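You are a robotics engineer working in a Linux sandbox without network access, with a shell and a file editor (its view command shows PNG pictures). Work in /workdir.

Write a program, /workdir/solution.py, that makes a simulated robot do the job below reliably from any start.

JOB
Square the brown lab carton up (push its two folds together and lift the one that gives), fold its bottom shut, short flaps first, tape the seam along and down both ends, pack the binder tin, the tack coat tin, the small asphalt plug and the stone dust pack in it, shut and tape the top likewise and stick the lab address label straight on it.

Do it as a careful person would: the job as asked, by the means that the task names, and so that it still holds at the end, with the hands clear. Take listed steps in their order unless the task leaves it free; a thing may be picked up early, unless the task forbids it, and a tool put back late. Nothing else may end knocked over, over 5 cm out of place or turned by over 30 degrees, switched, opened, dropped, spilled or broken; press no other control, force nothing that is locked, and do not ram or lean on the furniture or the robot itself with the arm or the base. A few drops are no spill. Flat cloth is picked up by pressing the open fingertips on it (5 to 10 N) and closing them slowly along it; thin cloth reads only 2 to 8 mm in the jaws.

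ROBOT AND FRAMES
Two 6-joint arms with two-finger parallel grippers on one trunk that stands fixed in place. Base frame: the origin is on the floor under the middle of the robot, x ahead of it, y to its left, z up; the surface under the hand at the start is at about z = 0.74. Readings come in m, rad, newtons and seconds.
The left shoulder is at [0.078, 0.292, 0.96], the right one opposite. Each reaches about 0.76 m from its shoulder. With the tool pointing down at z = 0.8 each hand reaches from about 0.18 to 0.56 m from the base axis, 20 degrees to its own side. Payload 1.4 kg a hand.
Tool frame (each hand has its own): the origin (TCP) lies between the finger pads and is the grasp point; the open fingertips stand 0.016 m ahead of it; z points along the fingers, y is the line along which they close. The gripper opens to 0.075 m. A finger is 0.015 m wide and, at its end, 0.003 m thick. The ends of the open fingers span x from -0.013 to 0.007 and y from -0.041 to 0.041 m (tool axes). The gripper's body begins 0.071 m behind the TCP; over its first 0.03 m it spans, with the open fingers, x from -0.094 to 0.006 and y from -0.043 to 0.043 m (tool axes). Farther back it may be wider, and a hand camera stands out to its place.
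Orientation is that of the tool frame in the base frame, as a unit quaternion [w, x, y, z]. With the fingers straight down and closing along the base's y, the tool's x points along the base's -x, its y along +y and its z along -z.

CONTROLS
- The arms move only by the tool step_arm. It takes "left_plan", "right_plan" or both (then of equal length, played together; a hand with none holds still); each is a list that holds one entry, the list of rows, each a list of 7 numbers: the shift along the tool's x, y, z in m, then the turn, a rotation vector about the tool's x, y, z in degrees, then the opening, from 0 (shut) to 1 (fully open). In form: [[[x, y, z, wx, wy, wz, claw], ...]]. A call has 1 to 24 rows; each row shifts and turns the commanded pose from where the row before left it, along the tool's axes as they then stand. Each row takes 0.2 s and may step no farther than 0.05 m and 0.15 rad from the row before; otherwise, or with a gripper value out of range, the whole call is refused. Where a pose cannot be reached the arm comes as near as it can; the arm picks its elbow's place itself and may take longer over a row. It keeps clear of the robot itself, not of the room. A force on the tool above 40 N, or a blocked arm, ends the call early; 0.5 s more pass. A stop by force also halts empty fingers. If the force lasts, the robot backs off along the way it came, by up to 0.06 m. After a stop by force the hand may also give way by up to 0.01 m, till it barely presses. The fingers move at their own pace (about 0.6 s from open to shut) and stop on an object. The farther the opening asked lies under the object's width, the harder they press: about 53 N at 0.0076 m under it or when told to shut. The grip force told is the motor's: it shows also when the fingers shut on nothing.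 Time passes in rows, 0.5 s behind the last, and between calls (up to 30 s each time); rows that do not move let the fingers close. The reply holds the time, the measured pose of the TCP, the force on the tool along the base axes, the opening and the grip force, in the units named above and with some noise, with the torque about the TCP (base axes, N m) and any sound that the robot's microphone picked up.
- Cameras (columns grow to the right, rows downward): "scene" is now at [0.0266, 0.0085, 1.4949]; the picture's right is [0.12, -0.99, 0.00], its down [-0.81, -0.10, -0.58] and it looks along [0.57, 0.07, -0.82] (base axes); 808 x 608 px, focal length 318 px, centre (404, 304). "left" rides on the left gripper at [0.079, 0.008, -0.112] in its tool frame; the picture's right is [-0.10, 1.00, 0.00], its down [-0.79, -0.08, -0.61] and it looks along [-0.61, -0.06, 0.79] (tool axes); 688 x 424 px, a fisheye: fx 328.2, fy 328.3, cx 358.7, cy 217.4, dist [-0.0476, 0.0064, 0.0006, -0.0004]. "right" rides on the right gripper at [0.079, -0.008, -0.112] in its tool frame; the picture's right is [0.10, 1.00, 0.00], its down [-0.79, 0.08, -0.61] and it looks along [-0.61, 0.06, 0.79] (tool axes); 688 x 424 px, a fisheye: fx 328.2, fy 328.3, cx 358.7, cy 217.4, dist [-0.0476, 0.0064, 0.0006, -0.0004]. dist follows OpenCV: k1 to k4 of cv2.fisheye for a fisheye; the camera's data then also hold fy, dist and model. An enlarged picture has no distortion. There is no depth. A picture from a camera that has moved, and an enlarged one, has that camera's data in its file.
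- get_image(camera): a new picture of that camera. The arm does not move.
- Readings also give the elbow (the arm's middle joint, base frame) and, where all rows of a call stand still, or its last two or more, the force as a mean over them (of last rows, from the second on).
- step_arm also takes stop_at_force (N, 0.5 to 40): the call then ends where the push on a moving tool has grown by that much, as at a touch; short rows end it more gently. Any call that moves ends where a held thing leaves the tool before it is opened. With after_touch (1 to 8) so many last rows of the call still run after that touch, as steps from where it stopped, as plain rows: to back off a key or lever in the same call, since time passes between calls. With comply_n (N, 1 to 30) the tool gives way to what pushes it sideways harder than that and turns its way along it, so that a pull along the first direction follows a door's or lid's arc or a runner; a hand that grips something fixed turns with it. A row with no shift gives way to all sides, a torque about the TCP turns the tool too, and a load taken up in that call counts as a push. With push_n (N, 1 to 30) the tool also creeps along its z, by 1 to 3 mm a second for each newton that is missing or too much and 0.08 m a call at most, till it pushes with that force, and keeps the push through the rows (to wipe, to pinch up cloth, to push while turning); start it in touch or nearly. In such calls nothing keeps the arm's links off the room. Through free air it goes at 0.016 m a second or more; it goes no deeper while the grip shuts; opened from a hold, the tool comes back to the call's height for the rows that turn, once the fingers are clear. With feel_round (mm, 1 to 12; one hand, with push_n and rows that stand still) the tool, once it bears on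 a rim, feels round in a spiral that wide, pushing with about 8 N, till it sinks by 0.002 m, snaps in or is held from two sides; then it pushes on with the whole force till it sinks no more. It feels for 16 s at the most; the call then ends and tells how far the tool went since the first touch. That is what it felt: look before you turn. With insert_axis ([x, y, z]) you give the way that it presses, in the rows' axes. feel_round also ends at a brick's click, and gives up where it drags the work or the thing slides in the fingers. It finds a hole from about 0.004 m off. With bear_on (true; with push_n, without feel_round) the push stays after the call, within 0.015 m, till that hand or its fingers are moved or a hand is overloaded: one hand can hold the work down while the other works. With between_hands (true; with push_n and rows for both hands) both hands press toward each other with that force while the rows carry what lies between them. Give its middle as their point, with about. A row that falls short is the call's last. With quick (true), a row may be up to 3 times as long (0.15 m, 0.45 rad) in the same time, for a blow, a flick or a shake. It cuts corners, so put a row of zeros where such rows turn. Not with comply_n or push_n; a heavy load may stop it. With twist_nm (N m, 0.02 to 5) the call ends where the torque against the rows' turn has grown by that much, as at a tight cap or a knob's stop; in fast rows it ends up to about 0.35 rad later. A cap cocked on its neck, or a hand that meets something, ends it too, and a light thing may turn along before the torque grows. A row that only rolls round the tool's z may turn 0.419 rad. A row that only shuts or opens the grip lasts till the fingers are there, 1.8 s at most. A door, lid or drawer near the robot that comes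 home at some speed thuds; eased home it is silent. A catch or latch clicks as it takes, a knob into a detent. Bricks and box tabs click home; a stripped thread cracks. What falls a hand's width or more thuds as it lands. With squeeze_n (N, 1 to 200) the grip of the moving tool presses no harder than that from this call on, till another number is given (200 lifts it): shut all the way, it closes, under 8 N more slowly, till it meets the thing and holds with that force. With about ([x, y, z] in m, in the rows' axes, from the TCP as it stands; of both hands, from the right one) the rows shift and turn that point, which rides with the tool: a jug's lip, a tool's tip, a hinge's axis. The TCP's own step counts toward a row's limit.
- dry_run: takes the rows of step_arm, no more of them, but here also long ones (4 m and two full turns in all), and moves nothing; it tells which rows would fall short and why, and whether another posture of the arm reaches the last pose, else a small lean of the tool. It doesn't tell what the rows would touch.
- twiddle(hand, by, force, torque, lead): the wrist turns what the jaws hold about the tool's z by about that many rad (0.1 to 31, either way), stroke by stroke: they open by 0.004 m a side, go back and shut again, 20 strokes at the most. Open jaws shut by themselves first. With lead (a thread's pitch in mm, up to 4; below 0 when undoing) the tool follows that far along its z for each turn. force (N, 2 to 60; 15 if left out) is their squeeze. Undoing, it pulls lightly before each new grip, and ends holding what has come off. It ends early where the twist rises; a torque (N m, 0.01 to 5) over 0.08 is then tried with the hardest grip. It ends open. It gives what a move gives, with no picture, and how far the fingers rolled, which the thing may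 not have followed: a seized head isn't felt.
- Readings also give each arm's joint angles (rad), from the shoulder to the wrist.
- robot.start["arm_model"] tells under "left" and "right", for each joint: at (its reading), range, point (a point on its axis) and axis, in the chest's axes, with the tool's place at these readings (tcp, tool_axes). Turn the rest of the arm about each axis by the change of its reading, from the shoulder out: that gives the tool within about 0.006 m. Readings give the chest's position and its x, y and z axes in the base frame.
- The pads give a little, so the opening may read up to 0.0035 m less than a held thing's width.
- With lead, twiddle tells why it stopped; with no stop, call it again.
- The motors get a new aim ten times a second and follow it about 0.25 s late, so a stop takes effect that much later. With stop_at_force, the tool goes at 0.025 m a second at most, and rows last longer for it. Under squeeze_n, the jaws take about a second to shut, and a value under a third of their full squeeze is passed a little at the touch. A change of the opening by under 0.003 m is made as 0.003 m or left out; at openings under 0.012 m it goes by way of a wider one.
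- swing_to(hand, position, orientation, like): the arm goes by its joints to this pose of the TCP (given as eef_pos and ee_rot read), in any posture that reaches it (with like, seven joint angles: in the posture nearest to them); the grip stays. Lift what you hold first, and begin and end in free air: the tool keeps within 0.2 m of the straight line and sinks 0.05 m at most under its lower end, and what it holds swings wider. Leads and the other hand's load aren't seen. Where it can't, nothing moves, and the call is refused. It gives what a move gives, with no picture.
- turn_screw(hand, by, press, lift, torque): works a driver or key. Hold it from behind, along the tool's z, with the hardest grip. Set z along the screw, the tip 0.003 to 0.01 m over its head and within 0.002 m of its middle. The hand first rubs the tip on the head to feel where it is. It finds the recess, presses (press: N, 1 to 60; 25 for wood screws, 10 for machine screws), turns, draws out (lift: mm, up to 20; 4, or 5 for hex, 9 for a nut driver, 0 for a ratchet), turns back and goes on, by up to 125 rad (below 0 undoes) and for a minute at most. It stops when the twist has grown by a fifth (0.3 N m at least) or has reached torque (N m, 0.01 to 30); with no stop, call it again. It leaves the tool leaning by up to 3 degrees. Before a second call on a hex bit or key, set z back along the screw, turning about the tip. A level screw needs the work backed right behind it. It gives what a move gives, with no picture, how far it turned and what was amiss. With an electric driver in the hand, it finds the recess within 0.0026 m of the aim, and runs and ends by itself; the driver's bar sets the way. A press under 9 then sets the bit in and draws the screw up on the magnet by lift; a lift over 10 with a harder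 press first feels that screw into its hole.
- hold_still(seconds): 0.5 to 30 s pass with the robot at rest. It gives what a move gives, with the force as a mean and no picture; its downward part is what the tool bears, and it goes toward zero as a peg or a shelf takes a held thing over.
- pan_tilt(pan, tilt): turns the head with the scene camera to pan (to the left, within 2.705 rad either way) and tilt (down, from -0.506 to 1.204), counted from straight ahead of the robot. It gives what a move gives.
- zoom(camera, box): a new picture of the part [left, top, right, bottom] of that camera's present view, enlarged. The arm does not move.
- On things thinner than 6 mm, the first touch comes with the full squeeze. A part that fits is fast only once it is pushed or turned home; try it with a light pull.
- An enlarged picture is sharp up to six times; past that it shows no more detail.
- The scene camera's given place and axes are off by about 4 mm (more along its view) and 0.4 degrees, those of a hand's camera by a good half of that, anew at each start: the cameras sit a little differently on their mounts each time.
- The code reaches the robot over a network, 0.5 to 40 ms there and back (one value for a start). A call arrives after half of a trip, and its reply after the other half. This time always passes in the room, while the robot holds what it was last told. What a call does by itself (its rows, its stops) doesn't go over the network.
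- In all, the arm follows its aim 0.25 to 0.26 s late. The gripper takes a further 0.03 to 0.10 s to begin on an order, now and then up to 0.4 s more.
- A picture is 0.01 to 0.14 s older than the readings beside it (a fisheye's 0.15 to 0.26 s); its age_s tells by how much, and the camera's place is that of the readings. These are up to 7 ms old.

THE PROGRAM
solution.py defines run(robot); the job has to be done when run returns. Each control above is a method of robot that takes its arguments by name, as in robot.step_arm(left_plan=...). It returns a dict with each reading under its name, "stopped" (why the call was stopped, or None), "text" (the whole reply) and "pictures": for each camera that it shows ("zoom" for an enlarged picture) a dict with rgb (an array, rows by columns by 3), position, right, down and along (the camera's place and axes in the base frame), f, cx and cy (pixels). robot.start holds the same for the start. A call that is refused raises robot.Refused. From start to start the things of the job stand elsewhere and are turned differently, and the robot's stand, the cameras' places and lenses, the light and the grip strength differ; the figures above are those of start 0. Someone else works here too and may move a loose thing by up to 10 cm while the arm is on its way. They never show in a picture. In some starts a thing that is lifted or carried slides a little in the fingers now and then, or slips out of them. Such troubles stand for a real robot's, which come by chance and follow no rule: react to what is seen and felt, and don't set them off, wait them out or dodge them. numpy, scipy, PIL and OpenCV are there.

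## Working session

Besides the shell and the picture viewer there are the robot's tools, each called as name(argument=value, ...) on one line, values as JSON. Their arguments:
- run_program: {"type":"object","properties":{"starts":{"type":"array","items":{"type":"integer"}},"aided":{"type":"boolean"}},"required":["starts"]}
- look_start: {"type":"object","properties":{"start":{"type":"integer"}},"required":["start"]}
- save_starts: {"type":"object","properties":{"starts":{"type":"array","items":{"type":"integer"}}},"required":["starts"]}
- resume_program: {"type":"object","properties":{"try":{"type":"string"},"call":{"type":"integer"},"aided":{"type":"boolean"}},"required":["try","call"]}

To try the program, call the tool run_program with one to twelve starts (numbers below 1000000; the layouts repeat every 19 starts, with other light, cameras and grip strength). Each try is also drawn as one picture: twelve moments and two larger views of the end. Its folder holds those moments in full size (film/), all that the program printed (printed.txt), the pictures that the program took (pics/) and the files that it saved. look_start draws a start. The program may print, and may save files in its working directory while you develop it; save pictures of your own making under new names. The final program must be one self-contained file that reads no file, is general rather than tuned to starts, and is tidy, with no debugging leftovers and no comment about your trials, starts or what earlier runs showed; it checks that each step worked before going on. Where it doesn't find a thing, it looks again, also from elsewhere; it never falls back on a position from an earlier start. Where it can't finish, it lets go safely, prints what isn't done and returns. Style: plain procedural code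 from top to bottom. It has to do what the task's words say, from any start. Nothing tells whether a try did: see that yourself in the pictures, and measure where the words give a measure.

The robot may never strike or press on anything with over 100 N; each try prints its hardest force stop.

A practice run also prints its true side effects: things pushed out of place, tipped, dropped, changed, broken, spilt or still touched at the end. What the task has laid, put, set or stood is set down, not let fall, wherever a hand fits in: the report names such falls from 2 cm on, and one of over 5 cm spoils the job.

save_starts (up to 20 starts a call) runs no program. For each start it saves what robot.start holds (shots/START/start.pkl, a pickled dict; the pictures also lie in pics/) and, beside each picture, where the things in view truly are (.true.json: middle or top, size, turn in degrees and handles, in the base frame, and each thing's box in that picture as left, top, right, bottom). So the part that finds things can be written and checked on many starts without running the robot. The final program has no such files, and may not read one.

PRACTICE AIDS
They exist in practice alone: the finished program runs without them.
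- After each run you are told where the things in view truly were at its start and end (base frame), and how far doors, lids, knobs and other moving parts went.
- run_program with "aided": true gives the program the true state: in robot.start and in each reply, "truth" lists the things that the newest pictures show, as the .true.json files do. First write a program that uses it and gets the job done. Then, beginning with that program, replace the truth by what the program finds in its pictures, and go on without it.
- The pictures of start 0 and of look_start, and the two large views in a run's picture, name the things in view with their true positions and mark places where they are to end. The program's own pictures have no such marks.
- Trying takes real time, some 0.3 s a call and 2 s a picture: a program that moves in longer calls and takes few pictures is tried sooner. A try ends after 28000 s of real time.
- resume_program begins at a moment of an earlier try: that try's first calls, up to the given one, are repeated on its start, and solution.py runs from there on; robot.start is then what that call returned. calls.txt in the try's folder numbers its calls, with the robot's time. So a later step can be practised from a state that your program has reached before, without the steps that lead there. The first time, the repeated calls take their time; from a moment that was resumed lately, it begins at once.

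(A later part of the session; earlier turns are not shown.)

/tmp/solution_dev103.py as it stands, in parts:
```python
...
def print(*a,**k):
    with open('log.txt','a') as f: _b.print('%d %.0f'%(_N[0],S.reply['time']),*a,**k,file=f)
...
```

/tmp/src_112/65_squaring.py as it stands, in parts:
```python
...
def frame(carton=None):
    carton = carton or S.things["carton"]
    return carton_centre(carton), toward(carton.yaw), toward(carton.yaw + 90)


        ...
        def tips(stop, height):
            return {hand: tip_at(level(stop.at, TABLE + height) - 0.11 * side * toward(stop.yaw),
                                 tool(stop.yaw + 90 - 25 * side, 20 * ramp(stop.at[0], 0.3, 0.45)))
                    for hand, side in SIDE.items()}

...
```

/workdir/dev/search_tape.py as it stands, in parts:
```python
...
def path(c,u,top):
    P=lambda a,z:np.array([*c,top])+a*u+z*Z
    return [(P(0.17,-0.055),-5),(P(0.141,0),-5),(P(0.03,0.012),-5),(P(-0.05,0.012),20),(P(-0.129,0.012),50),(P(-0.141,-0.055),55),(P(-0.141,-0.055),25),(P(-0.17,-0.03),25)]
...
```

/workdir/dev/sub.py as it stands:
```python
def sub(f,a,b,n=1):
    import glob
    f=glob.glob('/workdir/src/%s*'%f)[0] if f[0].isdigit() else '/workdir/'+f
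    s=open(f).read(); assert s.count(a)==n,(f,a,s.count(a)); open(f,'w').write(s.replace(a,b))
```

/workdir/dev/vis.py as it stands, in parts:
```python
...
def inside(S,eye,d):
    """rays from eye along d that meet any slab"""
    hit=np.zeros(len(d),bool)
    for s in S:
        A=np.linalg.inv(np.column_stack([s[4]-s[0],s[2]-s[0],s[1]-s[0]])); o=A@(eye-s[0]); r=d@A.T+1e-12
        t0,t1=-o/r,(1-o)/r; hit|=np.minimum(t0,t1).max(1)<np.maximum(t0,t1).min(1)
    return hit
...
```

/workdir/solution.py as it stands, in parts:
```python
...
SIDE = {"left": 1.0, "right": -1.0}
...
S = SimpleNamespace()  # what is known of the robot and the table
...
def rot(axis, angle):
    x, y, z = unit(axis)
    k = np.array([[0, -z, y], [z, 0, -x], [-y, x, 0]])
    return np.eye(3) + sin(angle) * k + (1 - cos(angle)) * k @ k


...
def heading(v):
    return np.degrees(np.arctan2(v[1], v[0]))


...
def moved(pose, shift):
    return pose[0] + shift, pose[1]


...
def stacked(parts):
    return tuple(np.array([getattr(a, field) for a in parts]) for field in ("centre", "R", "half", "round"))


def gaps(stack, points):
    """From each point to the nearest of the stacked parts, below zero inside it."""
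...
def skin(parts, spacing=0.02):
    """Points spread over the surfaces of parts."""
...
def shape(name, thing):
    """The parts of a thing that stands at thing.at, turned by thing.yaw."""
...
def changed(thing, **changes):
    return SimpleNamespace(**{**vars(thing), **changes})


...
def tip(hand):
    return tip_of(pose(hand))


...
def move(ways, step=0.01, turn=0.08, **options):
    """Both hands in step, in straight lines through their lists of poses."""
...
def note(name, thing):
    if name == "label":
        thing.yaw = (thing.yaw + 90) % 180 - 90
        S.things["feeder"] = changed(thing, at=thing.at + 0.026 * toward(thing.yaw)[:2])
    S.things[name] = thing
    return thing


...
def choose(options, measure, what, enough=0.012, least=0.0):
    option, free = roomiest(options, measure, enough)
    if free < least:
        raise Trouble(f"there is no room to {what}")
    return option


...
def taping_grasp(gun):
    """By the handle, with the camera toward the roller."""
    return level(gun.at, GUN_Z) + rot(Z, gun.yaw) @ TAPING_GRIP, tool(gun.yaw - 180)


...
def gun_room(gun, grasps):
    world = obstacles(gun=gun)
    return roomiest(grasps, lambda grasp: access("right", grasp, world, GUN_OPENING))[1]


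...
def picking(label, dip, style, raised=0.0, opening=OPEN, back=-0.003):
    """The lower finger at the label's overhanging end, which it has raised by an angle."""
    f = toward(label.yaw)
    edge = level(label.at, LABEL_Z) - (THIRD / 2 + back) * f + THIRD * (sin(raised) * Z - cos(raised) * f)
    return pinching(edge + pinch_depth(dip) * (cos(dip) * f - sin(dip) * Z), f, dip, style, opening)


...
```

```bash
cd /workdir; cat src/85_label.py
```

```text
# ---------------------------------------------------------------- the label

THIRD = LABEL[0] / 3  # the label bends at its thirds
DROOP = 12  # of the rest of a held label against its first third
LABEL_GAP = 0.012  # of the label's far end over the carton
DIPS = (60, 68, 76, 83)


def pinching(point, forward, dip, style, opening=0.0):
    """The left hand with its lower fingertip at a point. The pads' plane dips along the label by
    an angle; the style tells which finger is the lower one and how the hand is swung in that plane."""
    side, swing = style
    z, down = cos(dip) * forward - sin(dip) * Z, -sin(dip) * forward - cos(dip) * Z
    return tip_at(point - opening / 2 * down, axes(side * cross(down, z), z) @ rot(Y, side * swing))


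def pinch_depth(dip):
    """How far the lower fingertip can reach past the label's edge before the upper one meets the label."""
    return min(0.014, OPEN * cos(dip) / sin(dip) - 0.001)


def picking(label, dip, style, raised=0.0, opening=OPEN, back=-0.003):
    """The lower finger at the label's overhanging end, which it has raised by an angle."""
    f = toward(label.yaw)
    edge = level(label.at, LABEL_Z) - (THIRD / 2 + back) * f + THIRD * (sin(raised) * Z - cos(raised) * f)
    return pinching(edge + pinch_depth(dip) * (cos(dip) * f - sin(dip) * Z), f, dip, style, opening)


def nearing(label, dip, style):
    """The lower finger when it has come down just clear of the label's end."""
    return picking(label, dip, style, back=0.011 + pinch_depth(dip) * cos(dip))


def laying(middle, u, style, free, slope, up=0.0):
    """The hand when the label's far end is in its place and its free length slopes up by an angle."""
    point = middle + LABEL[0] / 2 * u + free * (sin(slope) * Z - cos(slope) * u) + up * Z
    return pinching(point, u, np.interp(slope, (5, 25, 56), (30, 35, 45)), style)


def room_to_lay(middle, u, style):
    world = obstacles(["carton"])
    return (room("left", laying(middle, u, style, 0.1, slope, up), world, 0.0) for slope, up in ((5, 0), (56, LABEL_GAP)))


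def hanging(side, swing, aside, free, droop):
    """The third of the label that the left hand holds, and the drooping rest."""
    held = pose("left")[1] @ rot(Y, -side * swing)
    rest = held @ rot(X, -side * droop)
    hinge = tip("left") + held @ [side * aside, 0, free - 2 * THIRD]
    return [part(hinge - THIRD / 2 * held[:, 2], held, (LABEL[1] / 2, 0.0005, THIRD / 2)),
            part(hinge + THIRD * rest[:, 2], rest, (LABEL[1] / 2, 0.0005, THIRD))]


def label_place():
    centre, u, v = frame()
    return centre + (WALL / 2 + BOARD) * Z - 0.043 * v, u


def take_label():
    """Raise the overhanging end with one finger and shut the other on it."""
    label, (middle, u) = locate("label"), label_place()
    world = obstacles(["label", "feeder"])

    def measures(option):
        dip, style = option[0], option[1:]
        yield room("left", nearing(label, dip, style), world, OPEN)
        yield room("left", moved(nearing(label, dip, style), 0.04 * Z), world, OPEN)
        yield room("left", moved(picking(label, dip, style, dip, 0.0), 0.05 * Z), world, 0.0)
        yield from room_to_lay(middle, u, style)

    options = sorted(product(DIPS, (1, -1), range(-45, 46, 15)), key=lambda option: option[0] + abs(option[2]) / 2)
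    S.pinches.append(choose([option for option in options if option not in S.pinches[-1:]], measures, "pinch the label", 0.01, -0.008))
    dip, *style = S.pinches[-1]
    travel({"left": moved(nearing(label, dip, style), 0.04 * Z)}, OPEN)
    label = note("label", spot("left", "label"))
    ready = nearing(label, dip, style)
    move({"left": [moved(ready, 0.006 * Z)]}, 0.008)
    settle({"left": moved(ready, 0.006 * Z)})
    offset = S.aim["left"][0] - ready[0] - 0.006 * Z
    move({"left": [moved(stop, offset) for stop in (ready, *(picking(label, dip, style, raised) for raised in (0, 15, 30)))]}, 0.003)
    for raised, opening in zip(np.linspace(30, dip, 6)[1:], np.linspace(OPEN, 0, 6)[1:]):
        S.claw["left"] = opening
        move({"left": [moved(picking(label, dip, style, raised, opening), offset)]}, 0.005)
    grip("left", 0.0, squeeze_n=200)
    shift("left", 0.08 * Z, 0.005)
    bulk = part((0, 0, 0.06), rot(Y, -style[0] * style[1]), (LABEL[1] / 2, 0.02, 0.06))
    S.held["left"] = SimpleNamespace(name="label", width=width("left"), weight=0.0, centre=np.zeros(3), skin=skin([bulk]),
                                     style=style, free=LABEL[0] - pinch_depth(dip))
    del S.things["label"]
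    park()
    if seen_from_head("label", label):
        S.held["left"] = None
        note("label", label)
        raise Trouble("the label stayed on its feeder")


def regauge_label(middle, u):
    """Hold the label over the carton and see how it sits, for it may have slid in the fingers on the way.
    Gives the style and the sideways shift of the hand that lay it straight."""
    load, v = S.held["left"], cross(Z, u)
    side, swing = load.style
    travel({"left": laying(middle - 0.025 * v, u, load.style, load.free, 56, 0.035)})
    wait(0.5)
    point = hanging(side, swing, 0, load.free, DROOP)[1].centre
    view = aimed(close_up(point, 0.1), point, 0.09, 360)
    fit = max((match(view, "paper", lambda n: hanging(side, *n), [swing + turn, 0, load.free, DROOP], [5, 0.006, 0.004, 3])
               for turn in (0, -15, 15)), key=lambda fit: fit.score)
    if fit.share < 0.7:
        raise Trouble("the label is not seen in the fingers")
    styles = [(side, angle) for angle in np.linspace(fit.numbers[0], swing, 12)]
    return roomiest(styles, lambda style: room_to_lay(middle, u, style), 0.01)[0], fit.numbers[1] * v


def lay_label():
    """Its far end goes down first. The right hand holds it down while the left one pulls off the glue."""
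    see_carton()
    free, (middle, u) = S.held["left"].free, label_place()
    style, aside = regauge_label(middle, u)

    def hand(slope, up=0.0):
        return laying(middle + aside, u, style, free - 0.002, slope, up)

    def finger(along, force=0.0, up=0.0):
        return pushing("right", tip_at(middle + along * u + up * Z, tool(heading(u) + 170, 25, 0)), -force * Z)

    move({"left": [hand(56, LABEL_GAP)]}, 0.006, 0.04)
    settle({"left": hand(56, LABEL_GAP)})
    S.held["left"] = None
    move({"left": [hand(56, -0.002), *(hand(slope) for slope in (40, 25, 12, 6))]}, 0.005)
    travel({"right": finger(0.02, up=0.04)}, 0.0)
    move({"right": [finger(0.02), finger(0.02, 10)]}, 0.008)
    grip("left", 0.012)
    shift("left", -0.03 * u + 0.004 * Z, 0.004)
    shift("left", -0.02 * u + 0.05 * Z, 0.006)
    park("left")
    for start, along in ((0.02, -0.04), (-0.04, 0.04)):
        move({"right": [finger(start), finger(start, up=0.02), finger(along, up=0.02), finger(along), finger(along, 8)]}, 0.008)
    move({"right": [finger(0.04), finger(0.04, up=0.05)]}, 0.012)


def stick_label():
    if "label" in S.things:
        take_label()
    if S.held["left"]:
        lay_label()
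    park()
    see_carton()
    middle, u = label_place()
    fit = match(aimed(close_up(middle, 0.11), middle, 0.11, 300), "white",
                lambda n: placed(LOOKS["label"].parts, level(n, middle[2]), rot(Z, n[2])), [*middle[:2], heading(u)], [0.01, 0.01, 4])
    if fit.share < 0.6 or abs(fit.numbers[2] - heading(u)) > 10:
        raise Trouble("the label does not lie straight on the carton")
```

```bash
cd /workdir; cat > /tmp/edit6.py <<'EOF'
import sys,re; sys.path.insert(0,'/workdir/dev')
from sub import sub
sub('70','''    centre, u, v = frame(carton)
    held = centre + offset''','''    centre, _, v = frame(carton)
    held = centre + offset''')
sub('24','''np.linspace(joints[3], joints[4], 3)[1:], joints[4] + 0.04 * pivots[4]])''','''np.linspace(joints[3], joints[4], 3)[1:],
                       joints[4] + 0.04 * pivots[4]])''')
sub('30','''max(int(inside.sum()), 1), share=share, around=around)''','''max(int(inside.sum()), 1),
                           share=share, around=around)''')
sub('40','''    half_done = [changed(guesses[0], upper=upper) for upper in''','''    half_done = [changed(guesses[0], upper=upper)
                 for upper in''')
sub('65','''-0.06, -0.04))], measures, "open the carton", 0.02)''','''-0.06, -0.04))],
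                       measures, "open the carton", 0.02)''')
sub('65','''s ** np.array([a, b]), yaw=carton.yaw''','''s ** np.array([a, b]),
                         yaw=carton.yaw''')
sub('65','''.clip(-0.02, 0.02))] for hand, goal in tips(place, 0).items()})''','''.clip(-0.02, 0.02))]
                  for hand, goal in tips(place, 0).items()})''')
sub('65','''tip(hand)[2]) * Z)] for hand, side in SIDE.items()})''','''tip(hand)[2]) * Z)]
              for hand, side in SIDE.items()})''')
sub('70','''< 200 * tolerance for place in (wanted, *tried)):''','''< 200 * tolerance
               for place in (wanted, *tried)):''')
sub('75','''    note("carton", changed(carton, upper=tuple(angles.get(name, old) for name, old in zip(("left", "right", "near", "far"), carton.upper))))''',
'''    upper = tuple(angles.get(name, old) for name, old in zip(("left", "right", "near", "far"), carton.upper))
    note("carton", changed(carton, upper=upper))''')
sub('75','''    return gun_room(gun, [taping_grasp(gun)]) > 0.005 and gaps(stacked(shape("carton", carton)), skin(shape("gun", gun))).min() > 0.12''',
'''    gap = gaps(stacked(shape("carton", carton)), skin(shape("gun", gun))).min()
    return gap > 0.12 and gun_room(gun, [taping_grasp(gun)]) > 0.005''')
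sub('85','''    S.pinches.append(choose([option for option in options if option not in S.pinches[-1:]], measures, "pinch the label", 0.01, -0.008))''',
'''    fresh = [option for option in options if option not in S.pinches[-1:]]
    S.pinches.append(choose(fresh, measures, "pinch the label", 0.01, -0.008))''')
sub('85','''    move({"left": [moved(stop, offset) for stop in (ready, *(picking(label, dip, style, raised) for raised in (0, 15, 30)))]}, 0.003)''',
'''    stops = [ready, *(picking(label, dip, style, raised) for raised in (0, 15, 30))]
    move({"left": [moved(stop, offset) for stop in stops]}, 0.003)''')
sub('85','''rot(Z, n[2])), [*middle[:2], heading(u)], [0.01, 0.01, 4])''','''rot(Z, n[2])),
                [*middle[:2], heading(u)], [0.01, 0.01, 4])''')
sub('90','''    for S.failures in range(8):
''','''    mishaps = Trouble, S.robot.Refused, LookupError, ValueError
    for S.failures in range(8):
''')
sub('90','except (Trouble, S.robot.Refused) as trouble:','except mishaps as trouble:',2)
EOF
python3 /tmp/edit6.py; dev/build.sh; sed -n 26,40p src/65_squaring.py; python3 - <<'EOF'
import ast,difflib
a,b=(ast.unparse(ast.parse(open(f).read())).split('\n') for f in('/tmp/solution_112.py','/workdir/solution.py'))
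print('\n'.join(l[:150] for l in difflib.unified_diff(a,b,n=0,lineterm='') if not l.startswith('@@')))
EOF
timeout 200 python3 dev/mock2.py -q 5 16 | tail -n 5; rm -rf /tmp/src_113; cp -r src /tmp/src_113; cp solution.py /tmp/solution_113.py
```

```text
2439 solution.py
        survey()
        carton = see_carton()
        front = max(0.31, S.table[0] + 0.11)
        place = choose([changed(carton, at=np.array([front + dx, y]), yaw=-90.0) for dx, y in
                        product((0, 0.02, -0.015), (-0.1, -0.12, -0.08, -0.14, -0.16, -0.18, -0.06, -0.04))],
                       measures, "open the carton", 0.02)
        if apart(carton.at, place.at) < 0.02 and abs(carton.yaw - place.yaw) < 5:
            return
        ways = [[changed(carton, at=carton.at + (place.at - carton.at) * s ** np.array([a, b]),
                         yaw=carton.yaw + (place.yaw - carton.yaw) * s ** c)
                 for s in np.linspace(0, 1, 9)] for a, b, c in product((1, 0.5, 2), repeat=3)]
        way, _ = roomiest(ways, lambda way: (spacing("carton", stop) for stop in way[1:]), min(0.012, spacing("carton", carton)))

        def tips(stop, height):
            return {hand: tip_at(level(stop.at, TABLE + height) - 0.11 * side * toward(stop.yaw),
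--- 
+++ 
-    centre, u, v = frame(carton)
+    centre, _, v = frame(carton)
-    note('carton', changed(carton, upper=tuple((angles.get(name, old) for name, old in zip(('left', 'right', 'near', 'far'), carton.upper)))))
+    upper = tuple((angles.get(name, old) for name, old in zip(('left', 'right', 'near', 'far'), carton.upper)))
+    note('carton', changed(carton, upper=upper))
-    return gun_room(gun, [taping_grasp(gun)]) > 0.005 and gaps(stacked(shape('carton', carton)), skin(shape('gun', gun))).min() > 0.12
+    gap = gaps(stacked(shape('carton', carton)), skin(shape('gun', gun))).min()
+    return gap > 0.12 and gun_room(gun, [taping_grasp(gun)]) > 0.005
-    S.pinches.append(choose([option for option in options if option not in S.pinches[-1:]], measures, 'pinch the label', 0.01, -0.008))
+    fresh = [option for option in options if option not in S.pinches[-1:]]
+    S.pinches.append(choose(fresh, measures, 'pinch the label', 0.01, -0.008))
-    move({'left': [moved(stop, offset) for stop in (ready, *(picking(label, dip, style, raised) for raised in (0, 15, 30)))]}, 0.003)
+    stops = [ready, *(picking(label, dip, style, raised) for raised in (0, 15, 30))]
+    move({'left': [moved(stop, offset) for stop in stops]}, 0.003)
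+    mishaps = (Trouble, S.robot.Refused, LookupError, ValueError)
-        except (Trouble, S.robot.Refused) as trouble:
+        except mishaps as trouble:
-            except (Trouble, S.robot.Refused) as trouble:
+            except mishaps as trouble:
== 5: t=1166 calls=489 pics=115 cpu=14.0 
   choose put the binder tin down 8 
   choose put the stone dust pack down 7 
== 16: t=1190 calls=504 pics=118 cpu=16.6 
```

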